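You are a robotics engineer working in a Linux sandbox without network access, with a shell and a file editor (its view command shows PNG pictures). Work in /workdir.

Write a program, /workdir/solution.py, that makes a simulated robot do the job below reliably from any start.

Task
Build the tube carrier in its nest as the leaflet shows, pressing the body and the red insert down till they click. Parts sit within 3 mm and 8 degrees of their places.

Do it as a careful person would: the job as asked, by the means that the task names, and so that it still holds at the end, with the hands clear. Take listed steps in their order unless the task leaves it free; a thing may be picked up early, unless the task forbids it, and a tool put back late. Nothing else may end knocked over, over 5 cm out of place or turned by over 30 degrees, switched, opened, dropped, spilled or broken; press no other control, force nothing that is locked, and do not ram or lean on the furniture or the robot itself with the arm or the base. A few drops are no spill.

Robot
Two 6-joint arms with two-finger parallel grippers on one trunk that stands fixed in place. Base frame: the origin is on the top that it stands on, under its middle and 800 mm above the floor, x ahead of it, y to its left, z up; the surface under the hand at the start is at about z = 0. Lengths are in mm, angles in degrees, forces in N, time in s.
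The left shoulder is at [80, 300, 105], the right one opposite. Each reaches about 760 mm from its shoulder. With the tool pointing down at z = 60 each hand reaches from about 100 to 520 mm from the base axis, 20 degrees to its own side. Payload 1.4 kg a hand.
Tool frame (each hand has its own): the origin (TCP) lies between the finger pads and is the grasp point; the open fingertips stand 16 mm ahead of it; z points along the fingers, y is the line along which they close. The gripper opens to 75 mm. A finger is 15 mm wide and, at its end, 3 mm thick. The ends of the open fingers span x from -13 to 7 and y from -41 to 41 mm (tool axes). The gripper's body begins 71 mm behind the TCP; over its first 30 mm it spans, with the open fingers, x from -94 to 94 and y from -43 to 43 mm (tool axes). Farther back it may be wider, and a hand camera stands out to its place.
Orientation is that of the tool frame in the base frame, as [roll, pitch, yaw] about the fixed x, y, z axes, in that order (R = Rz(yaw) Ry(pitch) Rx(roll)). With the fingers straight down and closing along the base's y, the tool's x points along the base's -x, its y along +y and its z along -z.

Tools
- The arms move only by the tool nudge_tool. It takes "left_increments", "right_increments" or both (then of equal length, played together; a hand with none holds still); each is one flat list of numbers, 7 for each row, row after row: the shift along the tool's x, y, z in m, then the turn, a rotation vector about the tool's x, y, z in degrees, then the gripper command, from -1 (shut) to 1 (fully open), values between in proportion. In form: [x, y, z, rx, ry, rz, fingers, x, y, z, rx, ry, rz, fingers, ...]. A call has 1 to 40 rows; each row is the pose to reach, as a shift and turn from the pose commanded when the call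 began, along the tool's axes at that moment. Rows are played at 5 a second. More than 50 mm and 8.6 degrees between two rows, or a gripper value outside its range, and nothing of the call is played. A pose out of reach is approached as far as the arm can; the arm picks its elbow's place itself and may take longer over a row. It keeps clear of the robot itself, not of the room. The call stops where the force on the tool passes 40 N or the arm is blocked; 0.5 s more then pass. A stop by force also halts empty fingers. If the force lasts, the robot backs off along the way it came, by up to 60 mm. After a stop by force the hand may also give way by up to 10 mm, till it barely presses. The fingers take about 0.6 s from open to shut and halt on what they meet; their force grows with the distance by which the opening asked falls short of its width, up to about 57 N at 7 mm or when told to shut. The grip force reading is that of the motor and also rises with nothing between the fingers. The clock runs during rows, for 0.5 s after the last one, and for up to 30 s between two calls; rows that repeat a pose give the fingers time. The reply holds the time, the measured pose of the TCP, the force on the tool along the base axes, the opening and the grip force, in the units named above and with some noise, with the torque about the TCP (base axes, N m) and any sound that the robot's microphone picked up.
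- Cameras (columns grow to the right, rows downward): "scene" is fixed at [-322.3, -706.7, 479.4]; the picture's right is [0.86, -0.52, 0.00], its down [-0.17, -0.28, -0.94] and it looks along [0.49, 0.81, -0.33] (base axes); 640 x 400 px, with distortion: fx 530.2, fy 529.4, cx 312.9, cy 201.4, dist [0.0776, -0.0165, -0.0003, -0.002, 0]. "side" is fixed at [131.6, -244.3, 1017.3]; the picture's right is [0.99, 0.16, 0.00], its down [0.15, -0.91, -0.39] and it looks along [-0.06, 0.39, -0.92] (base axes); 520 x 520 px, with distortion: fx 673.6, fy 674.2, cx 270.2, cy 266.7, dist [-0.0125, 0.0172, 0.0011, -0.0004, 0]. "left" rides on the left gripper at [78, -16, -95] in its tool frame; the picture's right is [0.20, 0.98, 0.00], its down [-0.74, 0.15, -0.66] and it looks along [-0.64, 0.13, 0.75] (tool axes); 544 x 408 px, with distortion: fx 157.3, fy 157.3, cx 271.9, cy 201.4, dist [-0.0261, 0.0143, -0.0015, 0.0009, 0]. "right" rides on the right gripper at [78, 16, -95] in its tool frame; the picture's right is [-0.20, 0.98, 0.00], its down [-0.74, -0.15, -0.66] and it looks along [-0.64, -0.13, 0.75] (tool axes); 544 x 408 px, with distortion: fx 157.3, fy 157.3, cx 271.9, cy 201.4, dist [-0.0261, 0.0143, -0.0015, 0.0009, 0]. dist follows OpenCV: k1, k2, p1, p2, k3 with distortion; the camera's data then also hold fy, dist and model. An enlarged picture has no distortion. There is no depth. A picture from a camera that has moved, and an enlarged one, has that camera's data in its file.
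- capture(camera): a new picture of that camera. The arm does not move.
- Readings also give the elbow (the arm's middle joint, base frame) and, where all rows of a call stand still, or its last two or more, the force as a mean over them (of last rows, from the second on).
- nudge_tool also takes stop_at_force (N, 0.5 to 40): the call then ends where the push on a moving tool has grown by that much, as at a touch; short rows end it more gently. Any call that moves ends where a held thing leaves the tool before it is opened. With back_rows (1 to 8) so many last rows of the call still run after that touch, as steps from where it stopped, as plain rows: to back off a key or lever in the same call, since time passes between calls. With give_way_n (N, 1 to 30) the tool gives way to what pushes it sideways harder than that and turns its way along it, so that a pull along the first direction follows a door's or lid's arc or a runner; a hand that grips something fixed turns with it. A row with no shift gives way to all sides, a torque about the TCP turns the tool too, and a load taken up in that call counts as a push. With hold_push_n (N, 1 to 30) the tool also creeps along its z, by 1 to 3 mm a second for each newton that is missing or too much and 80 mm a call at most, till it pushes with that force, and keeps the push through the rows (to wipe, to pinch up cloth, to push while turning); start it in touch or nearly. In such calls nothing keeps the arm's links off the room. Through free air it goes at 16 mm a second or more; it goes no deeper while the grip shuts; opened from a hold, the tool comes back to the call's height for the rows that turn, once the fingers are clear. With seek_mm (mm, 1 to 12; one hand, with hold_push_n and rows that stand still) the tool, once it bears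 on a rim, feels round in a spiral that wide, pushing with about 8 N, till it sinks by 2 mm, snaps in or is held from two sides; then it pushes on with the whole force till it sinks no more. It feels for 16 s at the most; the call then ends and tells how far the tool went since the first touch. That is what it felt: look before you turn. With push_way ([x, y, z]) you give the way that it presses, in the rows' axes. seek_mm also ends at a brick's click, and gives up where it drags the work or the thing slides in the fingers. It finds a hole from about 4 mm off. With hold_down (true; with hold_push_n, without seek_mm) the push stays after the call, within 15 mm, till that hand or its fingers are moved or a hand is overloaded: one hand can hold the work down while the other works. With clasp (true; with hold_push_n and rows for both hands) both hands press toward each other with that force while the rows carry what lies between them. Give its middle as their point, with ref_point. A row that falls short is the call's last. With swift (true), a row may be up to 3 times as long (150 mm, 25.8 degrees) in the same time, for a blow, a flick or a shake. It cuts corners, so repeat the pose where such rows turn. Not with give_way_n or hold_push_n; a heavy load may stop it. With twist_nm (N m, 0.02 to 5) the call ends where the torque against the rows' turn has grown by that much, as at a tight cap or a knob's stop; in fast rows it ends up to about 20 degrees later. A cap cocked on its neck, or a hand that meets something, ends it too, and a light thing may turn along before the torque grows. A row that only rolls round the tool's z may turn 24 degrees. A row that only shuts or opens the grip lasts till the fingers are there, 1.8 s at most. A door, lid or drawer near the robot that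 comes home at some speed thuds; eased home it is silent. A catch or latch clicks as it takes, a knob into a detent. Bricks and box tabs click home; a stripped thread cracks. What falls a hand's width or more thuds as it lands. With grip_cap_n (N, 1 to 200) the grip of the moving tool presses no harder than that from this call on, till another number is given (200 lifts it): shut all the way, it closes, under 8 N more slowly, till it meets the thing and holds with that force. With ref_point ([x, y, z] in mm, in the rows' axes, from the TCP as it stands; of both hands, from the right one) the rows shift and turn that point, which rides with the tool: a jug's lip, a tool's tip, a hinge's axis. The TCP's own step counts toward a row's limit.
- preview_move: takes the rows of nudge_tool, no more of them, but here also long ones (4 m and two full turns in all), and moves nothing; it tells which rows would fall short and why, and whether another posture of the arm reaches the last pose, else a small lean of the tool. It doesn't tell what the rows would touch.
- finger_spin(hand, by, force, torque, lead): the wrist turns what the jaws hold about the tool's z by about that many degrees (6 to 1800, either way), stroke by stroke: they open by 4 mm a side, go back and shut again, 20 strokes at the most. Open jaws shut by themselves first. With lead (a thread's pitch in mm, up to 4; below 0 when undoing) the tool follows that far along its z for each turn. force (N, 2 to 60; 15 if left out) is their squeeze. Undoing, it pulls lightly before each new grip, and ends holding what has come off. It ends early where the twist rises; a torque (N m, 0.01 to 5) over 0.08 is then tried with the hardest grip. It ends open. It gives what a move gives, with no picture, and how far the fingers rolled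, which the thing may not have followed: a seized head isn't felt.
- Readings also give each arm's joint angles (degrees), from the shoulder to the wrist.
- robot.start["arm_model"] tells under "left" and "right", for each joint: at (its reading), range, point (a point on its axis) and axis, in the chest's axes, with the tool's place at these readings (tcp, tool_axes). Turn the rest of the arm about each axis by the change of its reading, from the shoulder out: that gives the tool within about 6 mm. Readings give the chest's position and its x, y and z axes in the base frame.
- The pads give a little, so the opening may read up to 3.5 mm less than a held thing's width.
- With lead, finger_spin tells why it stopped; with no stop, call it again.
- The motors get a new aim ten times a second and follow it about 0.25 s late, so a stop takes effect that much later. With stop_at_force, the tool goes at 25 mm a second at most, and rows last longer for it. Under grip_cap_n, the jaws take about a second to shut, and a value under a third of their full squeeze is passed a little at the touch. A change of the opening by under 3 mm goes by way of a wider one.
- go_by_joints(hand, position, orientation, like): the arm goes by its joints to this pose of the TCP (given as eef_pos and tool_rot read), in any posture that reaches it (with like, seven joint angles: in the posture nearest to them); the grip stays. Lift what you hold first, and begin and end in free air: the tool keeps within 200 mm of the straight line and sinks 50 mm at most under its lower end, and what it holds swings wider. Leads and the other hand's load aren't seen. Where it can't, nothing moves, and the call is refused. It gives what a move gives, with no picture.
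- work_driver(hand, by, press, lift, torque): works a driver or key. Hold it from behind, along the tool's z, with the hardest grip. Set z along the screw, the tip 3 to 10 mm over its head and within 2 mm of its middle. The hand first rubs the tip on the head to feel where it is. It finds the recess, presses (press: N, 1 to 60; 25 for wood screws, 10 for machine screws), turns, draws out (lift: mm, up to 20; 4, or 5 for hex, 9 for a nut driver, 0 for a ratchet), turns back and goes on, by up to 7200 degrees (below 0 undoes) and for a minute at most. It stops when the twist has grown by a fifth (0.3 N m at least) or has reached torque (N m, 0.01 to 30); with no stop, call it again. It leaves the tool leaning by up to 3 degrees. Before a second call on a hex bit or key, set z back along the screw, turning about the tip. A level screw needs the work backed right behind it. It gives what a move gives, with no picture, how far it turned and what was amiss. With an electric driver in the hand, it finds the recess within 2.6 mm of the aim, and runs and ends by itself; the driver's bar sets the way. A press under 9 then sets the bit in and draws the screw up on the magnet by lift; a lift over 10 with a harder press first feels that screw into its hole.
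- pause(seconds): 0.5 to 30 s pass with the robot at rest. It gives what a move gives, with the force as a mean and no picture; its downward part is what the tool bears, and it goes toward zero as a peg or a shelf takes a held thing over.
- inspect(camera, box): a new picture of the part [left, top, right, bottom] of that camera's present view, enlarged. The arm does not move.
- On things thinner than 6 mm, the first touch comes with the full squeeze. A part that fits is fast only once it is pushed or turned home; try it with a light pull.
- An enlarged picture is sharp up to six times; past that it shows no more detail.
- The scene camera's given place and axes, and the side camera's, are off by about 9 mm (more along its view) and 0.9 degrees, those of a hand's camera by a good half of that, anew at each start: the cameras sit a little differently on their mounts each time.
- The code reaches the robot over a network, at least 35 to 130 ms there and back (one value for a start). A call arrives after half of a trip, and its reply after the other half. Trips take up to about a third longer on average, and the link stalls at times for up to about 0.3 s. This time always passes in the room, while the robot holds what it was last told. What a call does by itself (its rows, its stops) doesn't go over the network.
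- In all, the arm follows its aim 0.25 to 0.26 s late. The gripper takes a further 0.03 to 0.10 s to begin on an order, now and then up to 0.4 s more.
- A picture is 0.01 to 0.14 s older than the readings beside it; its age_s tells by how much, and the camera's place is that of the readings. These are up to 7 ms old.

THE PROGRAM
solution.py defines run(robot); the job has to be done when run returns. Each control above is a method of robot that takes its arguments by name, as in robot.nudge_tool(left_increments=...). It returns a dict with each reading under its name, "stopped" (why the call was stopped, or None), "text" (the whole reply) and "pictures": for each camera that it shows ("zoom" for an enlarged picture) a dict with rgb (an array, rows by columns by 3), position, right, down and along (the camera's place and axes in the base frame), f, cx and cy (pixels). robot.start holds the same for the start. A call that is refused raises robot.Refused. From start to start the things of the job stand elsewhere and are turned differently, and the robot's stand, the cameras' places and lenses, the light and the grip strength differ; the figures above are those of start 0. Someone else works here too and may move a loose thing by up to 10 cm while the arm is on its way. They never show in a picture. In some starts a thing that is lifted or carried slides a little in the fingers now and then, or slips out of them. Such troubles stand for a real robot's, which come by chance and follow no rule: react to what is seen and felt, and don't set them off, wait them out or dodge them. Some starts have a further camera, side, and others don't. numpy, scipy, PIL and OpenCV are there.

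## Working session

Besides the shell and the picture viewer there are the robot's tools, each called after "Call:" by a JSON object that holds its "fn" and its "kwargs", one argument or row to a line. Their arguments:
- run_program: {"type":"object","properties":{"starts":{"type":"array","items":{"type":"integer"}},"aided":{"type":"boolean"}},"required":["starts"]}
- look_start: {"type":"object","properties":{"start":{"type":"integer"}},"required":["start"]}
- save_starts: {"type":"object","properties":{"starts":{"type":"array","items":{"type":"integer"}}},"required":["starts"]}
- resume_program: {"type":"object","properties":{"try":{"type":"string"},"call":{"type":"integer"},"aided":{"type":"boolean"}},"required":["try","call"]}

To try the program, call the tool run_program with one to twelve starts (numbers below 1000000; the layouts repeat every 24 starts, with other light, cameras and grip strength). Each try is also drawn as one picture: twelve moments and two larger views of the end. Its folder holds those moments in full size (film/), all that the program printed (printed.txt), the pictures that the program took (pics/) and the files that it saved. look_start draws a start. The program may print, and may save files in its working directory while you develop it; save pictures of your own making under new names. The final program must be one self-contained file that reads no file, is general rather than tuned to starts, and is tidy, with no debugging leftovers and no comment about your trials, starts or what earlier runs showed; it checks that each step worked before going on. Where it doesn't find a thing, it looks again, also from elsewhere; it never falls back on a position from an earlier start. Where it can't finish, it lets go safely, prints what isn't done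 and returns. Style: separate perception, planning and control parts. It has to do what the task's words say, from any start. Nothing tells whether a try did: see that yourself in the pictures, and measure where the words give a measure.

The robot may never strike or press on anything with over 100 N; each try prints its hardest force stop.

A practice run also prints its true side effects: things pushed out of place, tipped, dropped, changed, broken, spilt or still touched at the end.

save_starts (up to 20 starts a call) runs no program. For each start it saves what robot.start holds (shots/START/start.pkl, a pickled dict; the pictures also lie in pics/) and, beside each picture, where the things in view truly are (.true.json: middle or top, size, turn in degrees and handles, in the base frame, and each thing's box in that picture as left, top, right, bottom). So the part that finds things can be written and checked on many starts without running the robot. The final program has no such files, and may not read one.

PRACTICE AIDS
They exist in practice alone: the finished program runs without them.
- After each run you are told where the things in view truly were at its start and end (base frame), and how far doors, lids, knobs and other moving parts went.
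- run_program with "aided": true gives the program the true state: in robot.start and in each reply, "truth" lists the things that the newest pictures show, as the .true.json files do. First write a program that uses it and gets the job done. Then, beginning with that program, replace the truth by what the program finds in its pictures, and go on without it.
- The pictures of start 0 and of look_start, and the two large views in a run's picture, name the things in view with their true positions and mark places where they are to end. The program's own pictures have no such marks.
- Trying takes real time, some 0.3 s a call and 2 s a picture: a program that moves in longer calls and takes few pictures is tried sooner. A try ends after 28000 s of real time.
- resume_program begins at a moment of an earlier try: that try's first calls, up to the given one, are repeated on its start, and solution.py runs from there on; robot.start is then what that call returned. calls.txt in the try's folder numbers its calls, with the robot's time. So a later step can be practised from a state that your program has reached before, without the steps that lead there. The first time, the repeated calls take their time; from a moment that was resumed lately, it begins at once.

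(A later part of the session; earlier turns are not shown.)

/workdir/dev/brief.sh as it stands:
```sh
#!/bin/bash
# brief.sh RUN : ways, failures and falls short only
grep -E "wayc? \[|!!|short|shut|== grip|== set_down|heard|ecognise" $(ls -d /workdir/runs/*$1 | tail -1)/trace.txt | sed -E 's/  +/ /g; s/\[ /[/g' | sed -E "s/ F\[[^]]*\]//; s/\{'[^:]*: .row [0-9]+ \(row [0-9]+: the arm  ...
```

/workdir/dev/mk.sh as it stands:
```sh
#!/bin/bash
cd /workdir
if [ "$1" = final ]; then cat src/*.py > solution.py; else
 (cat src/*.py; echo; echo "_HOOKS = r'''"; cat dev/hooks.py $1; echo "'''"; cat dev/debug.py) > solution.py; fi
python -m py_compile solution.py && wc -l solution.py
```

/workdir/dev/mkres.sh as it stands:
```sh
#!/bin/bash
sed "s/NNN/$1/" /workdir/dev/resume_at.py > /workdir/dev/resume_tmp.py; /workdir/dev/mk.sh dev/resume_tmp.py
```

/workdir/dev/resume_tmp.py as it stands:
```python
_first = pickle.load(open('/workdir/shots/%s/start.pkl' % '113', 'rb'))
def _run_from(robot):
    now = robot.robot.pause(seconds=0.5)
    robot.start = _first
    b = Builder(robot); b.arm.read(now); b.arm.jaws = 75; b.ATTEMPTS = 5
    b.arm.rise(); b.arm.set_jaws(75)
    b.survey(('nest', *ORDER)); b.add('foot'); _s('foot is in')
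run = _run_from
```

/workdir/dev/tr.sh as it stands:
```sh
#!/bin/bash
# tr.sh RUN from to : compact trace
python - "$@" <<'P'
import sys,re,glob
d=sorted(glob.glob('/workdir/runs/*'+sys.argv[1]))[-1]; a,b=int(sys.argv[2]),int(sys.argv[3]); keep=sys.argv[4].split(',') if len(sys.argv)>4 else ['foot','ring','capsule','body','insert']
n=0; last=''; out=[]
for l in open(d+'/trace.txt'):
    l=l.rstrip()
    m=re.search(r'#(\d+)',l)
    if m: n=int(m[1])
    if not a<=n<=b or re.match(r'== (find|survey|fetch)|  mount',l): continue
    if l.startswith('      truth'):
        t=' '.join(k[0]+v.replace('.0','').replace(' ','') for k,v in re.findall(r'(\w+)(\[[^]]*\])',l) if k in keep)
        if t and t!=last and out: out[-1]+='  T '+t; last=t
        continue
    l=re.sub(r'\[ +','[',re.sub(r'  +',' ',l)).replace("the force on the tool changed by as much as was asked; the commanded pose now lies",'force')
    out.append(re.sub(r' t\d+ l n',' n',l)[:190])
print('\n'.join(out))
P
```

```bash
cd /workdir; cat src/i_job.py
```

```text
# ======================================================================================================
# The job
# ======================================================================================================

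class Builder:
    """Carries out the leaflet's steps, and checks each one."""
    ATTEMPTS = 15
    LEAST_CLEARANCE = -2

    def __init__(self, robot):
        self.arm, self.idle = Arm(robot, 'left'), Arm(robot, 'right')
        self.mishaps = (Failure, robot.Refused)
        self.bench = Bench()
        self.shunned = []
        self.done = []

    def obstacles(self, apart=None):
        return obstacles_on(self.bench, apart) + self.idle.planner.body(self.idle.angles)

    def go(self, pose):
        if not self.arm.travel(pose, self.obstacles()):
            self.shunned.append(pose)
            raise Failure('the way is blocked')

    # ---- finding things

    def lookouts(self):
        """Opens the fingers and takes the hand to one clear lookout after another."""
        arm = self.arm
        for lookout in arm.planner.lookouts():
            arm.jaws = arm.FULL_OPENING
            obstacles = self.obstacles()
            if arm.planner.clearance([lookout], arm.jaws, obstacles)[0] > 12 and arm.travel(lookout, obstacles):
                yield lookout

    def survey(self, wanted):
        """Looks from where the hand is, then from the lookouts, till the wanted things are found."""
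        eye, bench, lookouts = self.arm.eye, self.bench, self.lookouts()

        def missing():
            return [name for name in wanted if name not in bench.seen]

        while missing():
            eye.calibrate()
            view = eye.wide()
            bench.leaflet = bench.leaflet or find_leaflet(view, self.arm.kinematics.base)
            bench.look_for(eye, missing(), view)
            for name in missing():
                if bench.upset and name in FITS:
                    bench.look_for_fallen(eye, name, view)
            if missing() and next(lookouts, None) is None:
                return

    def find(self, name):
        """Looks for a thing till it is found. Failing that, the hand ends over the nest, where it may have fallen."""
        self.survey([name])
        if name not in self.bench.seen:
            if name in FITS:
                self.go(self.way_to_seat(end_hold(SHAPES[name], 0)).hover)
            raise Failure(f'cannot find the {name}')

    # ---- choosing ways

    def has_room(self, way):
        return way.clearance > self.LEAST_CLEARANCE

    def best(self, ways):
        return max(ways, key=lambda way: (self.has_room(way), self.merit(way)))

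    def merit(self, way):
        """An approach that is like one that has failed counts less."""
        return way.merit - 6 * sum(distance < 40 and angle < 25 for distance, angle in map(way.hover.gap, self.shunned))

    def best_allowed(self, ways):
        """The best of some ways down, all with one opening, that the robot itself finds clear of its body. It is
        marked down if it leaves no play, and further if there is none at all."""
        arm, ranked = self.arm, sorted(ways, key=self.merit, reverse=True)
        if abs(ranked[0].opening - arm.opening) > 2:
            arm.set_jaws(ranked[0].opening)
        for play, cost in ((2.5, 0), (0, 6)):
            for way in ranked[:12]:
                if arm.allows(arm.planner.rehearsal(arm.pose, way, play)):
                    return way.marked_down(cost)
        return ranked[0].marked_down(20)

    def way_to_seat(self, hold):
        fit, seat = FITS[hold.shape.name], self.bench.seat(hold.shape.name)
        lift = fit.mouth - fit.seat + 22
        return self.best(self.arm.planner.end_approaches(hold, seat, FREE, self.obstacles('nest'), lift=lift))

    def ways_to_standing(self, part, room, aside):
        """Approaches to an upright part, rated by the room both to pick it up and to put it in. Those count least
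        after which it has to be set down and gripped anew."""
        planner, obstacles, ways = self.arm.planner, self.obstacles(part.shape.name), []
        for pitch in planner.PITCHES:
            hold = end_hold(part.shape, pitch, aside)
            onward = self.way_to_seat(hold).merit if is_handy(hold) else -10
            ways += [replace(way, merit=min(way.merit, onward) + 0.1 * way.merit)
                     for way in planner.end_approaches(hold, part.pose, room, obstacles, aside=aside)]
            if self.merit(self.best(ways)) > 12:
                break
        return ways

    def ways_to_part(self, part):
        """Sets of approaches to a loose part, each for a tighter spot: in the end a standing one is taken by its near
        side only."""
        if part.pose.axis[2] > 0.9:
            aside = 5 + 0.3 * part.shape.radius
            grips = (FREE, 0), (TIGHT, 0), (ASTRIDE, 0), (TIGHT, aside), (ASTRIDE, aside)
            return (self.ways_to_standing(part, room, aside) for room, aside in grips)
        obstacles = self.obstacles(part.shape.name)
        return (self.arm.planner.side_approaches(part, room, obstacles) for room in (FREE, TIGHT, ASTRIDE))

    def way_to_part(self, name, within=np.inf):
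        """The best approach to a loose part that has room enough and begins so near to the hand's pose, or None."""
        chosen = []
        for ways in self.ways_to_part(self.bench.seen[name]):
            ways = [way for way in ways if self.has_room(way) and max(self.arm.pose.gap(way.hover)) < within]
            chosen += [self.best_allowed(ways)] if ways else []
            if chosen and self.best(chosen).clearance > 5:
                break
        return self.best(chosen) if chosen else None

    # ---- steering by sight

    def line_up(self, hold, target, above, measure, within):
        """Steps down toward a point so far above a target, looking after each step, till the hold is close over it.
        The measure gives the target anew; so does this method."""
        for gap, doubt in ((20, 8), (7, 5), (4.5, 3), (3.5, 3), (2.5, 3), (2.5, 3), (2.5, 3)):
            self.arm.bring(hold(), target.shifted((above + gap) * upward(target)), turning=gap > 5)
            target = measure(doubt)
            if gap < 5 and off_line((self.arm.pose @ hold()).p - target.p, upward(target)) < within:
                break
        return target

    # ---- picking up

    def hover(self, way):
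        self.arm.jaws = way.opening
        self.go(way.hover)

    def get_over(self, name):
        """Brings the open hand over a loose part, and gives the approach that suits what it sees from there."""
        arm, bench = self.arm, self.bench
        for tolerance in (3, 6, 12, 24):
            self.find(name)
            if not (way := self.way_to_part(name)):
                del bench.seen[name]
                raise Failure(f'there is no room to grip the {name}')
            self.hover(way)
            bench.refresh(arm.eye, name)
            if not (name in bench.seen and (close := self.way_to_part(name, within=40))):
                self.shunned.append(way.hover)
            elif self.merit(close) > self.merit(self.way_to_part(name) or close) - tolerance:
                self.hover(close)
                return close
        raise Failure(f'cannot get over the {name}')

    def measure_part(self, name, doubt):
        pose = self.bench.measure_part(self.arm.eye, name, doubt)
        if pose is None:
            raise Failure(f'the {name} has moved')
        return pose

    def lower_by_sight(self, name, hold, target):
        """Lowers a hold onto its part. Tells whether it got there without meeting anything."""
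        arm = self.arm
        for _ in range(3):
            if not arm.feel(target.p - (arm.pose @ hold).p):
                return np.linalg.norm(self.measure_part(name, 3).p - (arm.pose @ hold).p) < 3.5
            arm.bring(hold, target, turning=False)
            target = self.measure_part(name, 3)
            if np.all(np.abs(arm.pose.inner(target.p) - hold.p) < (1.5, 2, 1)):
                break
        return True

    def lower_by_touch(self, name, hold, lift):
        """Feels for the table beside a low part, corrects by it what sight says, and ends so far over it."""
        arm = self.arm
        arm.feel(self.bench.seen[name].pose.p - (arm.pose @ hold).p - 12 * Z)
        arm.ease()
        level = arm.pose.outer(Fingers.CORNERS)[:, 2].min()
        arm.shift(lift * Z)
        self.measure_part(name, 3)
        arm.shift((self.bench.settle(arm.eye, name, level).p - (arm.pose @ hold).p) * (1, 1, 0))

    def grip(self, way):
        """Lowers the open fingers round a part, and shuts them on it."""
        arm, hold, name = self.arm, way.hold.pose, way.hold.shape.name
        part = self.bench.seen[name]
        tips = min((way.pose.outer(Fingers.CORNERS) - part.footing) @ upward(part.pose))
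        measure = partial(self.measure_part, name)
        lead_in = hold.shifted(-way.slant @ way.pose.R)
        target = self.line_up(lambda: lead_in, measure(15), 2 * part.extent[1] - tips, measure, 1.5)
        if tips < 5:
            self.lower_by_touch(name, hold, 1.5)
        elif not self.lower_by_sight(name, hold, target):
            if tips > 7:
                raise Failure(f'the fingers met something at the {name}')
            arm.ease()
            self.lower_by_touch(name, hold, 5)
        if not arm.shut_on(moved([self.bench.seen[name]], arm.pose.inverse())[0]):
            raise Failure(f'the fingers missed the {name}')

    def pick(self, name):
        """Grips a part and lifts it, unless it only needs pressing."""
        arm = self.arm
        way = self.get_over(name)
        self.shunned.append(way.hover)
        self.grip(way)
        self.shunned.pop()
        part = self.bench.seen.pop(name)
        if not self.bench.is_on_catch(part):
            arm.shift(20 * upward(part.pose) + 2 * way.slant)
            arm.eye.look([], 6)
            arm.rise()

    def set_down(self):
        """Puts the part in the fingers on a free place on the table, as upright as the hand can lean."""
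        arm = self.arm
        arm.rise()
        self.go(self.best(arm.planner.free_places(arm.held, arm.pose, self.obstacles())).hover)
        arm.shift((25 - arm.load()[0].footing[2]) * Z)
        arm.feel(-55 * Z)
        part = arm.load()[0]
        arm.let_go()
        arm.rise()
        self.bench.seen[part.shape.name] = Solid(part.shape, Pose(part.footing))

    def fetch(self, name):
        """Gets a part into the fingers fit to be put in. One that has fallen over is turned upright stage by stage."""
        for _ in range(6):
            if not self.arm.held:
                self.pick(name)
            if is_handy(self.arm.held):
                return
            self.set_down()
        raise Failure(f'cannot get a good hold of the {name}')

    # ---- putting in

    def measure_seat(self, name, doubt):
        if not any(self.bench.measure_stack(self.arm.eye, within) for within in (doubt, 2 * doubt + 10)):
            raise Failure('the nest is not as expected')
        return self.bench.seat(name)

    def put_in(self, name):
        """Brings the part in the fingers into its host, as far as it goes without force or as the fingers allow."""
        arm, fit = self.arm, FITS[name]
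        mouth, seat = fit.mouth - fit.seat, self.measure_seat(name, 25)
        for _ in range(4):
            seat = self.line_up(lambda: arm.held.pose, seat, mouth, partial(self.measure_seat, name), 0.8)
            for _ in range(3):
                rest = max(fit.catch, fit.rim - fit.seat + 1 - fingertips_over(arm.held))
                free = arm.feel(seat.outer((rest - 1) * Z) - arm.load()[0].pose.p)
                seat = self.measure_seat(name, 3)
                height = seat.inner(arm.load()[0].pose.p)[2]
                if height < rest + 1.5 or not free:
                    break
            if height < rest + 2.5:
                return
            arm.ease()
            arm.shift((mouth + 12 - height) * seat.axis)
        raise Failure(f'the {name} does not go in')

    def click_in(self, name):
        """Presses a part down till it clicks. If a catch is still open, it presses the part under it too, if that has
        one: it may have popped out, and takes again only under the fingers."""
        arm, fit = self.arm, FITS[name]
        up = self.bench.seat(name).axis
        if not arm.press(-up, fit.clicks) and FITS[fit.host].clicks:
            host, seat = SHAPES[fit.host], self.bench.seat(fit.host)
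            arm.let_go(2 * host.radius)
            arm.feel((host.height - 10 - seat.inner(arm.pose.outer(Fingers.CORNERS))[:, 2].min()) * up)
            if arm.shut_on(Solid(host, arm.pose.inverse() @ seat)):
                arm.press(-up, fit.clicks)

    def place(self, name):
        """Puts the part in the fingers in, presses it home if it has a catch, and lets it go."""
        arm, fit = self.arm, FITS[name]
        if not self.bench.is_on_catch(arm.load()[0]):
            way = self.way_to_seat(arm.held)
            self.go(way.hover)
            self.shunned.append(way.hover)
            self.put_in(name)
            self.shunned.pop()
        if fit.clicks and fingertips_over(arm.held) > fit.rim - fit.seat + 0.5:
            self.click_in(name)
        arm.let_go()
        arm.shift(30 * self.bench.seat(name).axis)

    def sits(self, name):
        """Whether a part that left the fingers over the nest is in its place. One with a catch has to have clicked."""
        arm, bench = self.arm, self.bench
        if arm.held or 'nest' not in bench.seen or level_distance(arm.pose.p, bench.seen['nest'].pose.p) > 60:
            return False
        possible = arm.catches >= FITS[name].clicks
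        seated = possible and bench.check_seat(arm.eye, name)
        arm.rise()
        return seated or possible and bench.check_seat(arm.eye, name)

    # ---- the whole

    def recover(self):
        """Frees the hand after a step has gone wrong."""
        arm = self.arm
        arm.ease()
        if not arm.held and arm.jaws < arm.opening + 6:
            arm.set_jaws(max(arm.opening, arm.width) + 12)
        arm.rise()

    def add(self, name):
        """Tries till a part sits in its place."""
        trouble = None
        for attempt in range(self.ATTEMPTS):
            try:
                if attempt:
                    self.bench.upset = True
                    self.recover()
                    if self.sits(name):
                        return
                    if self.arm.held and attempt % 3 == 2:
                        self.set_down()
                self.find('nest')
                self.fetch(name)
                self.place(name)
                if self.sits(name):
                    return
                raise Failure(f'the {name} does not sit in its place')
            except self.mishaps as mishap:
                trouble = mishap
        raise Failure(trouble)

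    def build(self):
        self.survey(('nest', *ORDER))
        for name in ORDER:
            self.add(name)
            self.done.append(name)

    def withdraw(self):
        """Sets down what the hand still holds, and takes it away from the nest."""
        self.recover()
        if self.arm.held:
            self.set_down()
        for lookout in self.lookouts():
            if not self.bench.neighbours(lookout.p, 80, None):
                return


def run(robot):
    builder = Builder(robot)
    try:
        builder.build()
    except builder.mishaps as mishap:
        print(f'Not put in: {", ".join(ORDER[len(builder.done):])} ({mishap}).')
    try:
        builder.withdraw()
    except builder.mishaps as mishap:
        print(f'The hand is not clear: {mishap}.')
```

```bash
cd /workdir; cat src/h_arm.py; cat src/e_eye.py; cat dev/resume_at.py
```

```text
# ======================================================================================================
# Control: one arm
# ======================================================================================================

class Arm:
    """Moves one arm. Every move is the difference from the pose that it reads to the pose that is wanted."""
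    FULL_OPENING = 75.0
    ROWS = 40           # the most that a call takes
    GRIP_FORCE, PRESS_LIMIT, TOUCH = 40, 28, 6
    STIFFNESS = 1.0     # N for each mm that the aim lies beyond what the hand touches

    def __init__(self, robot, side):
        self.robot, self.side = robot, side
        start = robot.start
        chest = Pose(start['chest position'], np.transpose(start['chest axes']))
        self.kinematics = Kinematics(start['arm_model'][side], chest)
        self.jaws = self.FULL_OPENING
        self.held, self.width = None, 0.0
        self.catches = 0
        self.read(start)
        self.eye = Eye(robot, self)
        self.planner = Planner(self.kinematics, self.eye)

    def read(self, reply):
        def value(name):
            return np.array(reply[f'{self.side}_{name}'], float)

        self.pose = Pose(value('eef_pos'), Rotation.from_euler('xyz', value('tool_rot'), degrees=True).as_matrix())
        self.angles = value('joint angles')[self.kinematics.joints]
        self.force, self.opening = value('wrist_force'), float(value('opening'))
        self.listen(reply)

    def listen(self, reply):
        """Counts the catches that have snapped in and have not popped out again."""
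        sounds = str(reply.get('heard') or '')
        self.catches = max(0, self.catches + sounds.count('snap') - sounds.count('pop'))

    def load(self):
        """The part in the fingers, in the base frame, as a list that may be empty."""
        return moved([self.held], self.pose) if self.held else []

    def rows(self, origin, poses):
        """The robot's argument for a move through the poses. Its rotation vectors grow on beyond half a turn."""
        rows, last = [], np.zeros(3)
        for step in (origin.inverse() @ pose for pose in poses):
            twist = rotation_vector(step.R)
            last = twist - 360 * unit(twist) * (np.linalg.norm(twist - last) > 180)
            rows.append((*step.p / 1000, *last, 2 * self.jaws / self.FULL_OPENING - 1))
        return {f'{self.side}_increments': np.ravel(rows).tolist()}

    def allows(self, poses):
        """Whether the robot itself finds a path to be in reach and clear of its body, with the fingers as they are."""
        rows = self.rows(self.pose, poses[::-1 - len(poses) // (self.ROWS + 1)][::-1])
        return 'fall short' not in self.robot.preview_move(**rows)['text']

    def play(self, poses, **options):
        """Runs through the poses, a row each. Tells whether it got through all of them."""
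        origin = self.pose
        for first in range(0, len(poses), self.ROWS):
            batch = poses[first:first + self.ROWS]
            reply = self.robot.nudge_tool(**self.rows(origin, batch), **options)
            self.read(reply)
            if self.held and self.opening < self.width - 4:
                name, self.held = self.held.shape.name, None
                raise Failure(f'the {name} is not in the fingers')
            if reply['stopped'] or 'out of reach' in reply['text']:
                return False
            origin = batch[-1]
        return True

    def line(self, goal, step=20.0, **options):
        distance, angle = self.pose.gap(goal)
        count = 1 + int(max(distance / step, angle / 5))
        return self.play([self.pose.toward(goal, (i + 1) / count) for i in range(count)], **options)

    def shift(self, shift):
        return self.line(self.pose.shifted(shift))

    def feel(self, shift):
        """Moves slowly and stops at a touch. Tells whether the way was free."""
        return self.line(self.pose.shifted(shift), 2.0, stop_at_force=self.TOUCH)

    def bring(self, hold, target, turning):
        """Brings a hold (tool frame) to a target. Small errors are made up only in part and without turning, since
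        the soft joints stick and then overshoot."""
        if turning and angle_between((self.pose @ hold).axis, target.axis) > 1.5:
            self.line(aligned(self.pose, hold, target))
        for _ in range(3):
            miss = target.p - (self.pose @ hold).p
            if np.linalg.norm(miss) > 0.8:
                self.shift(miss * (1 if np.hypot(*miss[:2]) > 3 else (0.65, 0.65, 1)))
            if np.linalg.norm(self.force) > self.TOUCH:
                self.ease()
                break
        if np.linalg.norm(target.p - (self.pose @ hold).p) > 8:
            raise Failure('the hand does not get there')

    def press(self, way, catches):
        """Presses harder step by step till so many catches hold, and no longer, since bending pops them out again."""
        for _ in range(16):
            if self.catches >= catches or -self.force @ way > self.PRESS_LIMIT:
                break
            self.shift(4 * way)
        self.ease()
        return self.catches >= catches

    def ease(self):
        """Takes the strain out of the arm, so that it doesn't spring when the fingers open."""
        for _ in range(5):
            if np.linalg.norm(self.force) > 2:
                self.shift(self.force / self.STIFFNESS)

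    def set_jaws(self, opening):
        self.jaws = float(np.clip(opening, 0, self.FULL_OPENING))
        self.play([self.pose] * 2, grip_cap_n=self.GRIP_FORCE)

    def shut_on(self, part):
        """Shuts the fingers on a part (tool frame). Tells whether they have stopped at its width."""
        self.set_jaws(0)
        if abs(self.opening + 1 - grip_width(part)) < 3:
            self.held, self.width = gripped(part), self.opening
        return self.held is not None

    def let_go(self, width=0):
        """Opens the fingers clear of what they hold, and of a given width."""
        self.ease()
        self.held = None
        self.set_jaws(max(self.opening, width) + 12)

    def rise(self):
        """Goes up to travelling height, and away from the trunk or the arm's base where that is in the way."""
        for _ in range(3):
            if self.pose.p[2] > TRAVEL_HEIGHT - 8 or self.line(self.planner.above(self.pose)):
                return
            away = min(self.pose.p, self.pose.p - self.kinematics.base, key=np.linalg.norm)
            self.shift(6 * unit(away * (1, 1, 0)))

    def travel(self, goal, obstacles):
        """Goes through free air to a pose at travelling height. Tells whether it got there."""
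        paths = self.planner.paths(self.pose, goal, max(self.jaws, self.opening), obstacles, self.held)
        path = next(filter(self.allows, paths), None)
        return path is not None and self.play(path) and (self.pose.gap(goal)[0] < 5 or self.line(goal))


# ======================================================================================================
# Perception: a hand's camera, and what it has seen of the table
# ======================================================================================================

class Eye:
    """Takes pictures with one hand's camera and places them by that hand's read pose."""
    PALM = [(x, y, z) for x in (-94, 7) for y in (-45, 45) for z in (-62, -101)]

    def __init__(self, robot, arm):
        self.robot, self.arm = robot, arm
        self.lens = robot.start['pictures'][arm.side]
        given = Pose(self.lens['position'], np.transpose([self.lens[key] for key in ('right', 'down', 'along')]))
        self.nominal = self.mount = arm.pose.inverse() @ given
        self.trust = 0.0

    @property
    def pose(self):
        return self.arm.pose @ self.mount

    def fingers(self):
        return Solid(Fingers(self.arm.opening), self.arm.pose, (10, 10, 10), 0.3)

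    def view(self, reply, picture):
        self.arm.listen(reply)
        return View(reply['pictures'][picture], self.pose)

    def wide(self):
        view = self.view(self.robot.capture(camera=self.arm.side), self.arm.side)
        fingers = Fingers(self.arm.opening)
        for block in (fingers.surface(-1), fingers.surface(1), self.PALM):
            view.cover(self.arm.pose.outer(block))
        return view

    def zoom(self, solids, margin):
        """An enlarged picture of the solids, with so many mm around them."""
        points = np.concatenate([s.pose.outer(s.shape.edges(s.pose.inner(self.pose.p))[0]) for s in solids])
        local = self.pose.inner(points)
        distortion = np.array(self.lens['dist'], float)
        pixels = cv2.projectPoints(local, np.zeros(3), np.zeros(3), camera_matrix(self.lens), distortion)[0][:, 0]
        size = np.array(self.lens['rgb'].shape[1::-1])
        low, high = np.clip(pixels.min(axis=0), 0, size), np.clip(pixels.max(axis=0), 0, size)
        share = np.clip(((high - low + 2 * margin * self.lens['f'] / local[:, 2].mean()) / size).max(), 1 / 6, 0.9)
        corner = np.clip((low + high - share * size) / 2, 0, (1 - share) * size)
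        box = [int(round(value)) for value in (*corner, *(corner + share * size))]
        return self.view(self.robot.inspect(camera=self.arm.side, box=box), 'zoom')

    def calibrate(self):
        """Finds where the camera truly sits, from the fingers' outline. It keeps the clearest of its tries."""
        if self.trust > 0.88:
            return
        view = self.zoom([self.fingers()], 16)
        view.pose = self.arm.pose @ self.nominal
        fingers = refine(view, search(view, [self.fingers()], 18, 18))[0]
        if fingers.support > max(self.trust, 0.6):
            self.trust, self.mount = fingers.support, fingers.pose.inverse() @ view.pose

    def identify(self, hints):
        """The thing that an enlarged picture shows at a sighting, or None."""
        guesses = [Solid(SHAPES[hint.name], Pose(hint.base), (8, 8, 8), 4) for hint in hints]
        view = self.zoom(guesses, 12)
        likeliest = max((refine(view, search(view, [guess], 7, 22)) for guess in guesses), key=support)
        solid = best_fit(view, likeliest, 3, 8)[0]
        standing = abs(solid.pose.p[2]) < 25 and angle_between(solid.pose.axis, Z) < 12
        return solid if solid.support > 0.6 and standing else None

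    def recognise(self, shape, middle, doubt, known):
        """The way in which a part rests near a point, or None if it isn't seen there. Its tint tells it from the known
        things, given as groups of solids; if it has none, their edges don't count for it."""
        view = self.zoom([Solid.about(shape, middle), *(solid for group in known for solid in group)], doubt + 8)
        others = [self.fingers()]
        for group in known:
            group = refine(view, search(view, group, 25, 20, others), others)
            if support(group) > 0.55:
                others += group
                if not shape.tint:
                    view.discount(np.concatenate([solid.outline(view, group)[0] for solid in group]))
        part = best_resting(view, shape, middle, doubt, others)
        plain = part.support > 0.6 and part.evidence > shape.radius ** 2 / (24 if shape.tint else 12)
        return part if plain and (not shape.tint or shows_tint(view, part)) else None

    def look(self, solids, doubt, beside=()):
        """Fits solids that are within so many mm of where they are thought to be, and the part in the fingers."""
        view = self.zoom(solids + self.arm.load(), doubt + 4)
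        if self.arm.held:
            self.arm.held = self.fit_held(view, solids)
        return solids and best_fit(view, solids, doubt, max(doubt, 6), [self.fingers(), *self.arm.load(), *beside])

    def fit_held(self, view, others):
        """The part in the fingers (tool frame). It is taken to have slid straight out unless more is plain to see."""
        known, others = self.arm.load()[0], [self.fingers(), *others]
        slid = replace(known, slack=(0.15, 0.15, 3), lean_slack=0.7)
        best = refine(view, search(view, [slid], 4, 0, others), others, anchor=known.pose)[0]
        if best.support < known.support - 0.05:
            free = best_fit(view, [replace(known, slack=(2, 2, 3), lean_slack=3)], 8, 4, others)[0]
            best = free if free.support > best.support + 0.1 else best
        return replace(best, pose=self.arm.pose.inverse() @ best.pose)


class Bench:
    """What is known of the table: the nest with what is built in it, the loose parts and the obstacles."""
    NEAR = 125

    def __init__(self):
        self.seen = {}
        self.built = {}
        self.leaflet = None
        self.trunk = Solid(SHAPES['trunk'], Pose(), (10, 10, 4), 1)
        self.clutter = []
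        self.upset = False      # whether loose parts may have fallen over

    def seat(self, name):
        """Where a part's underside is or belongs: on its host's axis, at its height over the nest's plate."""
        offset = self.built.get(name, self.built.get(FITS[name].host, (0, 0)))
        return self.seen['nest'].pose @ Pose((*offset, FITS[name].seat))

    def stack(self):
        """The nest and those parts in it that can be seen."""
        hidden = ('ring', 'capsule') if 'body' in self.built else ()
        return [replace(self.seen['nest'], slack=(5, 5, 5), lean_slack=2)] + [
            Solid(SHAPES[name], self.seat(name), (FITS[name].play, FITS[name].play, 0.05), 0.05)
            for name in self.built if name not in hidden]

    def measure_stack(self, eye, doubt):
        """Fits the stack to a new picture. Gives the fitted solids by name, or None if it isn't there."""
        stack = eye.look(self.stack(), doubt)
        if support(stack) < 0.55 or abs(stack[0].pose.p[2] - NEST_PLATE) > 20:
            return None
        self.seen['nest'] = stack[0]
        for part in stack[1:]:
            fit = FITS[part.shape.name]
            host = np.array(self.built.get(fit.host, (0, 0)))
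            offset = stack[0].pose.inner(part.pose.p)[:2] - host
            self.built[part.shape.name] = host + unit(offset) * min(np.linalg.norm(offset), fit.play)
        return {solid.shape.name: solid for solid in stack}

    def check_seat(self, eye, name):
        """Whether a part that has just gone into the nest is seen to sit in its place. If so, it counts as built."""
        fit = FITS[name]
        self.built[name] = self.seen['nest'].pose.inner(self.seat(name).p)[:2]
        stack = self.measure_stack(eye, 8)
        if not (stack and stack[name].support > 0.53 and
                np.linalg.norm(stack[fit.host].pose.inner(stack[name].pose.p)[:2]) < fit.play + 1.2):
            del self.built[name]
        return name in self.built

    def neighbours(self, point, within, apart):
        """The known things near a point, but for one, as groups of solids."""
        groups = [self.stack() if name == 'nest' else [solid] for name, solid in self.seen.items() if name != apart]
        return [group for group in groups if level_distance(group[0].middle, point) < within]

    def measure_part(self, eye, name, doubt):
        """Fits a loose part to a new picture. Gives its pose; if it isn't there, forgets it and gives None. Where there
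        is little doubt about its place, less of it has to show."""
        part = self.seen.pop(name)
        beside = sum(self.neighbours(part.middle, 35, name), [])
        part = eye.look([replace(part, slack=(5, 5, 5), lean_slack=0.15 * part.shape.radius)], doubt, beside)[0]
        if part.support < (0.5 if doubt > 10 else 0.35):
            return None
        self.seen[name] = part
        return part.pose

    def settle(self, eye, name, level):
        """Slides a loose part along the line of sight toward a level that has been felt; less if that line is flat."""
        part = self.seen[name]
        ray = unit(part.middle - eye.pose.p)
        slide = np.clip(level - part.footing[2], -14, 14) * ray[2] / (ray[2] ** 2 + 0.1)
        self.seen[name] = replace(part, pose=part.pose.shifted(slide * ray))
        return self.seen[name].pose

    def recognise(self, eye, name, point, doubt):
        """Looks for a loose part near a point, however it may lie. Tells whether it is there."""
        self.seen.pop(name, None)
        part = eye.recognise(SHAPES[name], point, doubt, self.neighbours(point, 60, name))
        if part and -25 < part.footing[2] < FITS[name].mouth + 35:
            self.seen[name] = part
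        return name in self.seen

    def is_on_catch(self, part):
        """Whether a part with a catch is so far in that it only needs pressing."""
        x, y, z = self.seat(part.shape.name).inner(part.pose.p)
        return FITS[part.shape.name].clicks > 0 and np.hypot(x, y) < 4 and abs(z) < 7 and part.pose.axis[2] > 0.98

    def is_open(self, point):
        """Whether a point lies on the open table."""
        behind_leaflet = self.leaflet is not None and self.leaflet.distance(point) < -12
        return level_distance(point, self.trunk.pose.p) > 40 and not behind_leaflet

    def is_vacant(self, point):
        """Whether a loose part could stand there."""
        return self.is_open(point) and not (self.built and level_distance(point, self.seen['nest'].pose.p) < 35)

    def note(self, solid):
        if solid.shape.name not in self.built and not (self.built and solid.shape.name == 'nest'):
            self.seen[solid.shape.name] = solid

    def look_for(self, eye, wanted, view):
        """Looks closely at all that may be one of the wanted things in a wide picture."""
        for hints in sightings(view):
            likely = [hint for hint in hints
                      if hint.name in wanted and hint.name not in self.seen and hint.score > hints[0].score - 0.15]
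            known = any(level_distance(solid.pose.p, hints[0].base) < 15 for solid in self.seen.values())
            if likely and not known and self.is_vacant(likely[0].base) and (solid := eye.identify(hints)):
                self.note(solid)

    def look_for_fallen(self, eye, name, view):
        """Looks closely at all that may be a fallen part in a wide picture, and at the nest if that is near."""
        shape = SHAPES[name]
        points = [point for point in blobs_of(view, shape)
                  if self.is_open(point) and (shape.tint or not self.neighbours(point, 12, name))][:4]
        mouth = self.seat(name).outer((FITS[name].mouth - FITS[name].seat + shape.height / 4) * Z)
        if level_distance(mouth, view.pose.p) < self.NEAR and view.shows(view.project(mouth)):
            points.insert(0, mouth)
        return any(self.recognise(eye, name, point, 15) for point in points)

    def refresh(self, eye, name):
        """Measures a loose part and all that stands near it anew, since the readings err differently in each pose."""
        view, place = eye.wide(), self.seen[name].footing

        def near(point):
            return level_distance(point, place) < self.NEAR and view.shows(view.project(point))

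        if self.built and near(self.seen['nest'].pose.p):
            self.measure_stack(eye, 25)
        if self.upset:
            self.recognise(eye, name, self.seen[name].middle, 25)
        else:
            self.measure_part(eye, name, 25)
        if name not in self.seen:
            return
        place = self.seen[name].footing
        if near(self.trunk.pose.p + 40 * unit(place - self.trunk.pose.p)):
            trunk = Solid(SHAPES['trunk'], Pose(place[2] * Z, lean(Z, upward(self.seen[name].pose))), (10, 10, 3), 0.5)
            trunk = refine(view, search(view, [trunk], 30, 10, [eye.fingers()]), [eye.fingers()])[0]
            self.trunk = trunk if trunk.support > 0.5 else self.trunk
        self.clutter = []
        for hints in reversed(sightings(view)):
            point = hints[0].base
            if near(point) and hints[0].score > 0.6 and self.is_vacant(point) and level_distance(point, place) > 20:
                solid = eye.identify(hints)
                if solid and solid.shape.name != name:
                    self.note(solid)
                elif hints[0].score > 0.8:
                    self.clutter.append(Solid(SHAPES[hints[0].name], Pose(point)))
        if self.leaflet and self.leaflet.distance(place) < self.NEAR:
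            leaflet = find_leaflet(view, eye.arm.kinematics.base + place[2] * Z)
            if leaflet and leaflet.agrees_with(self.leaflet, place):
                self.leaflet = Leaflet(leaflet.frame, self.leaflet.span)


_first = pickle.load(open('/workdir/shots/%s/start.pkl' % 'NNN', 'rb'))
def _run_from(robot):
    now = robot.robot.pause(seconds=0.5)
    robot.start = _first
    b = Builder(robot); b.arm.read(now); b.arm.jaws = 75; b.ATTEMPTS = 5
    b.arm.rise(); b.arm.set_jaws(75)
    b.survey(('nest', *ORDER)); b.add('foot'); _s('foot is in')
run = _run_from
```

Call:
{"fn": "resume_program", "kwargs": {
  "try": "052_start113",
  "call": 36,
  "aided": true
}}

```text
start 113: the program ran to its end; ended at 130 s after 90 calls; force stops 0; side effects: none; picture: runs/054_start113/film.png
truly, at the start (base frame, mm): ribbed carrier foot middle [110.0, 99.0, 9.0], turned 20.0 degrees; brass ballast ring middle [134.0, -100.0, 6.0], turned 119.0 degrees; blue chip capsule middle [109.0, -18.0, 6.0], turned 16.0 degrees; numbered carrier body middle [148.0, 197.0, 15.0], turned -115.0 degrees; red funnel insert middle [256.0, 95.0, 14.0], turned -148.0 degrees; red plug middle [377.0, -327.0, 7.0], turned -90.0 degrees; red plug middle [377.0, -263.0, 7.0], turned -90.0 degrees; blue plug middle [377.0, -393.0, 7.0], turned -90.0 degrees; green plug middle [377.0, -197.0, 7.0], turned -90.0 degrees; carrier leaflet middle [447.0, 228.0, 133.0], turned -88.0 degrees; red lead middle [250.0, -295.0, 3.0]; green plug middle [377.0, -133.0, 7.0], turned -90.0 degrees; green lead middle [250.0, -165.0, 3.0]
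truly, at the end (base frame, mm): ribbed carrier foot middle [184.0, 49.0, 15.0], turned 68.0 degrees; brass ballast ring middle [134.0, -100.0, 6.0], turned 119.0 degrees; blue chip capsule middle [109.0, -18.0, 6.0], turned 16.0 degrees; numbered carrier body middle [148.0, 197.0, 15.0], turned -115.0 degrees; red funnel insert middle [256.0, 95.0, 14.0], turned -148.0 degrees; red plug middle [377.0, -327.0, 7.0], turned -90.0 degrees; red plug middle [377.0, -263.0, 7.0], turned -90.0 degrees; blue plug middle [377.0, -393.0, 7.0], turned -90.0 degrees; green plug middle [377.0, -197.0, 7.0], turned -90.0 degrees; red lead middle [250.0, -295.0, 3.0]; green plug middle [377.0, -133.0, 7.0], turned -90.0 degrees; green lead middle [250.0, -165.0, 3.0]; carrier leaflet middle [447.0, 228.0, 133.0], turned -88.0 degrees
#71 stopped in row 6 (left hand): the force on the tool changed by as much
#84 stopped in row 6 (left hand): the force on the tool changed by as much
foot is in
END calls 89 pics 26 t 130 real 207 cpu 43 mem 170
```

```bash
cd /workdir; dev/brief.sh 054_start113; dev/mkres.sh 92
```

```text
 way [226.4 -102.4 105. 20.7 32.3] clear 4 merit -4 open 46
 wayc [229.8 -103.5 105. 10.5 32.6] clear 7 merit -1 open 53
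 way [229.8 -103.5 105. 10.5 32.6] clear 7 merit -1 open 53
== grip #39 t75
 shut True op 36.0 want 37.0 upright pitch 30
1870 solution.py
```

Call:
{"fn": "resume_program", "kwargs": {
  "try": "042_start92",
  "call": 39,
  "aided": true
}}

```text
start 92: the program ran to its end; ended at 182 s after 115 calls; force stops 0; side effects: none; picture: runs/055_start92/film.png
truly, at the start (base frame, mm): ribbed carrier foot middle [206.0, 249.0, 9.0], turned 36.0 degrees; brass ballast ring middle [190.0, 110.0, 6.0], turned 147.0 degrees; blue chip capsule middle [259.0, -15.0, 6.0], turned -151.0 degrees; numbered carrier body middle [145.0, 165.0, 15.0], turned 48.0 degrees; red funnel insert middle [59.0, -134.0, 14.0], turned 129.0 degrees; carrier leaflet middle [394.0, 211.0, 133.0], turned -89.0 degrees; red plug middle [327.0, -327.0, 7.0], turned -90.0 degrees; red plug middle [327.0, -263.0, 7.0], turned -90.0 degrees; blue plug middle [327.0, -393.0, 7.0], turned -90.0 degrees; green plug middle [327.0, -197.0, 7.0], turned -90.0 degrees; red lead middle [200.0, -295.0, 3.0]; green plug middle [327.0, -133.0, 7.0], turned -90.0 degrees; green lead middle [200.0, -165.0, 3.0]
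truly, at the end (base frame, mm): ribbed carrier foot middle [133.0, 49.0, 15.0], turned -58.0 degrees; brass ballast ring middle [190.0, 110.0, 6.0], turned 147.0 degrees; blue chip capsule middle [259.0, -15.0, 6.0], turned -151.0 degrees; numbered carrier body middle [145.0, 165.0, 15.0], turned 48.0 degrees; red funnel insert middle [59.0, -134.0, 14.0], turned 129.0 degrees; red plug middle [327.0, -327.0, 7.0], turned -90.0 degrees; red plug middle [327.0, -263.0, 7.0], turned -90.0 degrees; blue plug middle [327.0, -393.0, 7.0], turned -90.0 degrees; green plug middle [327.0, -197.0, 7.0], turned -90.0 degrees; red lead middle [200.0, -295.0, 3.0]; green plug middle [327.0, -133.0, 7.0], turned -90.0 degrees; green lead middle [200.0, -165.0, 3.0]; carrier leaflet middle [394.0, 211.0, 133.0], turned -89.0 degrees
#61 stopped in row 16 (left hand): the force on the tool changed by as muc
foot is in
END calls 114 pics 37 t 182 real 256 cpu 59 mem 170
```

```bash
cd /workdir; dev/brief.sh 055_start92; dev/mkres.sh 110
```

```text
 way [120. -33.3 105. 30.3 -10.5] clear 7 merit -10 open 46
 wayc [120. -34.5 105. 30.1 -10.4] clear 7 merit -10 open 46
 way [120. -34.5 105. 30.1 -10.4] clear 7 merit -10 open 46
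== grip #36 t104
 shut True op 34.6 want 37.0 upright pitch -11
== set_down #57 t122
 way [171.1 -7.5 105. -69.8 0. ] clear 29 merit 16 open 53
 wayc [171.8 -7.2 105. -70.1 1.5] clear 29 merit 16 open 53
 way [171.8 -7.2 105. -70.1 1.5] clear 29 merit 16 open 53
== grip #73 t144
 shut True op 35.8 want 37.0 upright pitch 1
1870 solution.py
```

Call:
{"fn": "resume_program", "kwargs": {
  "try": "052_start110",
  "call": 33,
  "aided": true
}}

```text
start 110: the program ran to its end; ended at 243 s after 103 calls; force stops 0; side effects: none; picture: runs/056_start110/film.png
truly, at the start (base frame, mm): ribbed carrier foot middle [90.0, 126.0, 9.0], turned 58.0 degrees; brass ballast ring middle [117.0, 38.0, 6.0], turned 148.0 degrees; blue chip capsule middle [108.0, -125.0, 6.0], turned -113.0 degrees; numbered carrier body middle [224.0, 280.0, 15.0], turned 42.0 degrees; red funnel insert middle [222.0, 174.0, 14.0], turned 119.0 degrees; red plug middle [377.0, -277.0, 7.0], turned -90.0 degrees; blue plug middle [377.0, -343.0, 7.0], turned -90.0 degrees; red plug middle [377.0, -213.0, 7.0], turned -90.0 degrees; carrier leaflet middle [444.0, 206.0, 133.0], turned -92.0 degrees; green plug middle [377.0, -147.0, 7.0], turned -90.0 degrees; red lead middle [250.0, -245.0, 3.0]; green plug middle [377.0, -83.0, 7.0], turned -90.0 degrees; green lead middle [250.0, -115.0, 3.0]
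truly, at the end (base frame, mm): ribbed carrier foot middle [64.0, 231.0, 9.0], turned 66.0 degrees; brass ballast ring middle [117.0, 38.0, 6.0], turned 148.0 degrees; blue chip capsule middle [108.0, -125.0, 6.0], turned -113.0 degrees; numbered carrier body middle [224.0, 280.0, 15.0], turned 42.0 degrees; red funnel insert middle [222.0, 174.0, 14.0], turned 119.0 degrees; red plug middle [377.0, -277.0, 7.0], turned -90.0 degrees; blue plug middle [377.0, -343.0, 7.0], turned -90.0 degrees; red plug middle [377.0, -213.0, 7.0], turned -90.0 degrees; green plug middle [377.0, -147.0, 7.0], turned -90.0 degrees; red lead middle [250.0, -245.0, 3.0]; green plug middle [377.0, -83.0, 7.0], turned -90.0 degrees; green lead middle [250.0, -115.0, 3.0]; carrier leaflet middle [444.0, 206.0, 133.0], turned -92.0 degrees
0 mm and
#87 !! grip: the fingers missed the foot
#96 !! get_over: there is no room to grip the foot
#99 !! get_over: there is no room to grip the foot
#102 !! get_over: there is no room to grip the foot
#102 !! add: there is no room to grip the foot
Traceback (most recent call last):
  File "solution.py", line 1862, in run
    _run(_Rec(robot))
    ~~~~^^^^^^^^^^^^^
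  File "<string>", line 41, in _run_from
  File "solution.py", line 1849, in new
    r = old(self, *a, **kw)
  File "solution.py", line 1734, in add
    raise Failure(trouble)
<run_path>.Failure: there is no room to grip the foot

END calls 102 pics 30 t 239 real 372 cpu 158 mem 171
```

```bash
cd /workdir; dev/brief.sh 056_start110; dev/tr.sh 056_start110 34 90 | cut -c1-200 | head -120
```

```text
 way [120. -75.4 105. 24. -9.5] clear 3 merit -10 open 74
 wayc [120. -77.4 105. 23.8 -9.4] clear -20 merit -30 open 74
 way [120. -77.4 105. 23.8 -9.4] clear -20 merit -30 open 74
== grip #34 t87
 shut False op 45.3 want 37.0 False
#52 !! grip: the fingers missed the foot
 #56 d[1.9 -4.2 -76.4] g57 -> p[85. 192.6 41.1] op57.1 BODY short by 6.0 mm
 way [120. -80.1 105. 15.7 -9.6] clear -8 merit -16 open 74
 #67 recognise foot sup 0.87 axis [-0.9 0.6 9.9] mid [74.3 209.4 12.8] ev 75 OK
 wayc [120. -77. 105. 17.1 -14.5] clear 5 merit -10 open 74
 way [120. -77. 105. 17.1 -14.5] clear 5 merit -10 open 74
== grip #71 t159
 shut False op 0.3 want 37.0 False
#87 !! grip: the fingers missed the foot
 way [120. -76.3 105. 23.5 -9.8] clear -19 merit -30 open 74
 #96 recognise foot sup 0.90 axis [-0.5 0.2 10. ] mid [66.3 231.3 13. ] ev 80 OK
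#96 !! get_over: there is no room to grip the foot
#99 !! get_over: there is no room to grip the foot
#102 !! get_over: there is no room to grip the foot
#102 !! add: there is no room to grip the foot
 #34 n1 d[2.7 -5.7 -0.6] g74 -> p[85.8 184. 104.9] F[-0.1 0.2 -1. ] op74.0  T f[69,208,9] r[117,38,6] c[108,-125,6] b[224,280,15] i[222,174,14]
== grip #34 t87
 #35 look foot p[69.9 208. 5.3] lean[0.3 0.7] sup 0.91 in tool [11.5 2.8 103. ]
 #36 n3 d[-3.1 2.7 46.2] g74 -> p[83.9 188.2 59.8] F[0.3 0.4 0.2] op74.0
 #37 n1 d[-0.1 0.8 1. ] g74 -> p[84.2 188.3 58.5] F[1. -0.4 0.9] op74.0
 #38 n1 d[0.2 0.6 -0.2] g74 -> p[85. 188.8 58.3] F[-0.1 0.5 -0.7] op74.0
 #39 look foot p[70.2 208.2 4.2] lean[0.1 0.7] sup 0.91 in tool [14.8 0.3 57.5]
 #40 n1 d[-2.2 0.2 13.4] g74 -> p[84.1 189.3 45.6] F[0. -0.5 -0.7] op74.0
 #41 n1 d[-0.6 0.4 0.8] g74 -> p[84.3 189.5 45.6] F[0.4 0.3 -0.3] op74.0
 #42 n1 d[-0.6 0.2 0.8] g74 -> p[84.6 189.4 44.9] F[-0.4 0.6 0.1] op74.0
 #43 look foot p[70.1 208. 4.4] lean[0.3 0.6] sup 0.91 in tool [16.3 0.1 44. ]
 #44 n1 d[-0.8 0. 2.4] g74 -> p[85.9 188.4 42.4] F[-0.2 -0.8 0. ] op74.0
 #45 n1 d[0.7 -0.3 0.1] g74 -> p[85.5 188.4 42.5] F[0. -0.5 0.8] op74.0
 #46 look foot p[69.7 208.3 4.3] lean[0.3 0.5] sup 0.91 in tool [18.5 -0.3 42. ]
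 #47 n9 d[9.2 -0.3 15. ] g74 feel -> p[79.7 197.6 31.3] F[-0.1 0.4 -0.7] op74.0
 #48 n1 d[0.1 -0.9 2.1] g74 -> p[79.5 197.3 28.8] F[0.2 -0.7 1. ] op74.0
 #49 n1 d[0.7 -0.7 -0.4] g74 -> p[79.5 197.4 28.9] F[0.4 0.2 0.7] op74.0
 #50 n1 d[0.6 -0.7 -0.3] g74 -> p[79.5 197.4 28.9] F[1.2 0.2 0.8] op74.0
 #51 look foot p[69.1 207.9 4. ] lean[0.4 0.6] sup 0.89 in tool [10.2 -1.8 27. ]
 #52 n2 d[0. 0. -0.] g0 -> p[83.4 200.4 28.5] F[1.2 -0.8 1.3] op45.3  T f[72,210,9] r[117,38,6] c[108,-125,6] b[224,280,15] i[222,174,14]
 shut False op 45.3 want 37.0 False
#52 !! grip: the fingers missed the foot
== recover #52 t107
 #53 n2 d[-0. 0. 0.] g57 -> p[81.7 198.4 28.3] F[0.7 -1.3 -0.2] op57.1
 #54 n4 d[-2. -6.4 -78.1] g57 -> p[83.2 198. 29.1] F[0.2 0.6 1.4] op57.1 {'stopped': "stopped in row 2 (left hand): the arm was blocked (arm near the robot's body); the commanded pose is now
 #55 n1 d[-5.4 -2.3 -0.9] g57 -> p[84. 194.4 29.4] F[0.3 1.3 0. ] op57.1
 #56 n4 d[1.9 -4.2 -76.4] g57 -> p[85. 192.6 41.1] F[0.3 -0.3 0.3] op57.1 {'left hand out of reach, approached as far as the arm can': "row 1 (row 1: the arm would meet the robot's body; sho
 #57 n1 d[-5.5 -2.3 -0.9] g57 -> p[86.3 188.6 42.2] F[-0.5 -0.2 -0.1] op57.1
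 #58 n4 d[5.3 -1.8 -62.8] g57 -> p[89.5 181.3 103. ] F[-0.7 1.1 -1. ] op57.1
== pick foot #58 t113
== get_over foot #58 t113
 #59 n2 d[-0. 0. 0.] g74 -> p[89. 180.8 103.2] F[0.1 -0.7 0. ] op74.0
 way [120. -80.1 105. 15.7 -9.6] clear -8 merit -16 open 74
 #65 n2 d[5.9 -6.3 -0.9] g74 -> p[79.7 181. 105.1] F[0.4 -0.1 -0.1] op74.0
 #67 recognise near [69.1 208. 12.5] -> foot p[75.1 208.9 4.4] lean[-5.4 3.2] sup 0.87 axis [-0.9 0.6 9.9] mid [74.3 209.4 12.8] ev 75 OK
 refreshed trunk trunk p[0. 0. 0.] lean[0. 0.] sup 0.00 clutter [] leaflet [357.4 281.7 0. ]
 wayc [120. -77. 105. 17.1 -14.5] clear 5 merit -10 open 74
 way [120. -77. 105. 17.1 -14.5] clear 5 merit -10 open 74
 #71 n2 d[-1.4 7.5 -0.2] g74 -> p[84.6 182.6 104.4] F[-0.8 -0.2 0.6] op74.0
== grip #71 t159
 #72 look foot p[74.5 209.8 4.9] lean[-4. 2.9] sup 0.89 in tool [2.6 -0.2 103.6]
 #73 n3 d[-5.2 0.1 44.8] g74 -> p[84.2 188.8 62.7] F[1.2 -0.4 -0.8] op74.0
 #74 n1 d[-0.2 -0.3 2.8] g74 -> p[83.9 189.2 60.3] F[0.4 0.1 0. ] op74.0
 #75 look foot p[72.6 210. 5. ] lean[0.3 0.5] sup 0.93 in tool [8.9 -2.1 59.4]
 #76 n2 d[-7. 0. 14.3] g74 -> p[87.2 188.1 43.8] F[-0.5 -0.4 -0.5] op74.0
 #77 n1 d[0. -1.1 -1.1] g74 -> p[86.5 187.6 44. ] F[-0.2 0.7 -0.7] op74.0
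 #78 n1 d[-0. -0.6 -0.8] g74 -> p[86.6 186.9 44.6] F[-1.1 0.3 -0.8] op74.0
 #79 look foot p[72.3 210.1 5. ] lean[0.5 0.5] sup 0.87 in tool [12.3 -0.9 46.5]
 #80 n1 d[-0.6 -0.5 2.3] g74 -> p[86.3 186. 44. ] F[0.5 -0.7 -0.2] op74.0
 #81 n1 d[0. -0.1 1.9] g74 -> p[86.3 186.4 42.8] F[1.1 0.2 0.1] op74.0
 #82 n1 d[0.3 -0.2 0.7] g74 -> p[85.8 186.6 41.8] F[0.6 -0.7 0.1] op74.0
 #83 look foot p[72.6 210.1 4.8] lean[0.5 0.7] sup 0.88 in tool [13.1 0.1 43.9]
 #84 n8 d[6.2 0.1 14.7] g74 feel -> p[80.2 196.1 31. ] F[0.6 -0.5 0.3] op74.0
 #85 n1 d[-0.7 0.1 0.9] g74 -> p[80.6 195.2 30.1] F[0.3 -0.4 1.4] op74.0
 #86 look foot p[71.7 209.7 4.6] lean[0.7 0.7] sup 0.91 in tool [7.5 -0.6 29.7]
 #87 n2 d[0. 0. 0.] g0 -> p[83.5 190.2 25.7] F[-0.7 0.2 0. ] op0.3  T f[64,231,9] r[117,38,6] c[108,-125,6] b[224,280,15] i[222,174,14]
 shut False op 0.3 want 37.0 False
#87 !! grip: the fingers missed the foot
== recover #87 t174
 #88 n2 d[0. 0. -0.] g12 -> p[83. 190.3 25.5] F[0.8 -0.2 0.2] op12.1
 #89 n4 d[17.2 -2.4 -78. ] g12 -> p[87. 186.7 106.8] F[-0.2 -0.6 -0.7] op12.1
== pick foot #89 t177
== get_over foot #89 t177
 #90 n2 d[0. 0. 0.] g74 -> p[84.2 185.5 107.2] F[-0.2 -0.5 -0.2] op74.0
 way [120. -76.3 105. 23.5 -9.8] clear -19 merit -30 open 74
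```

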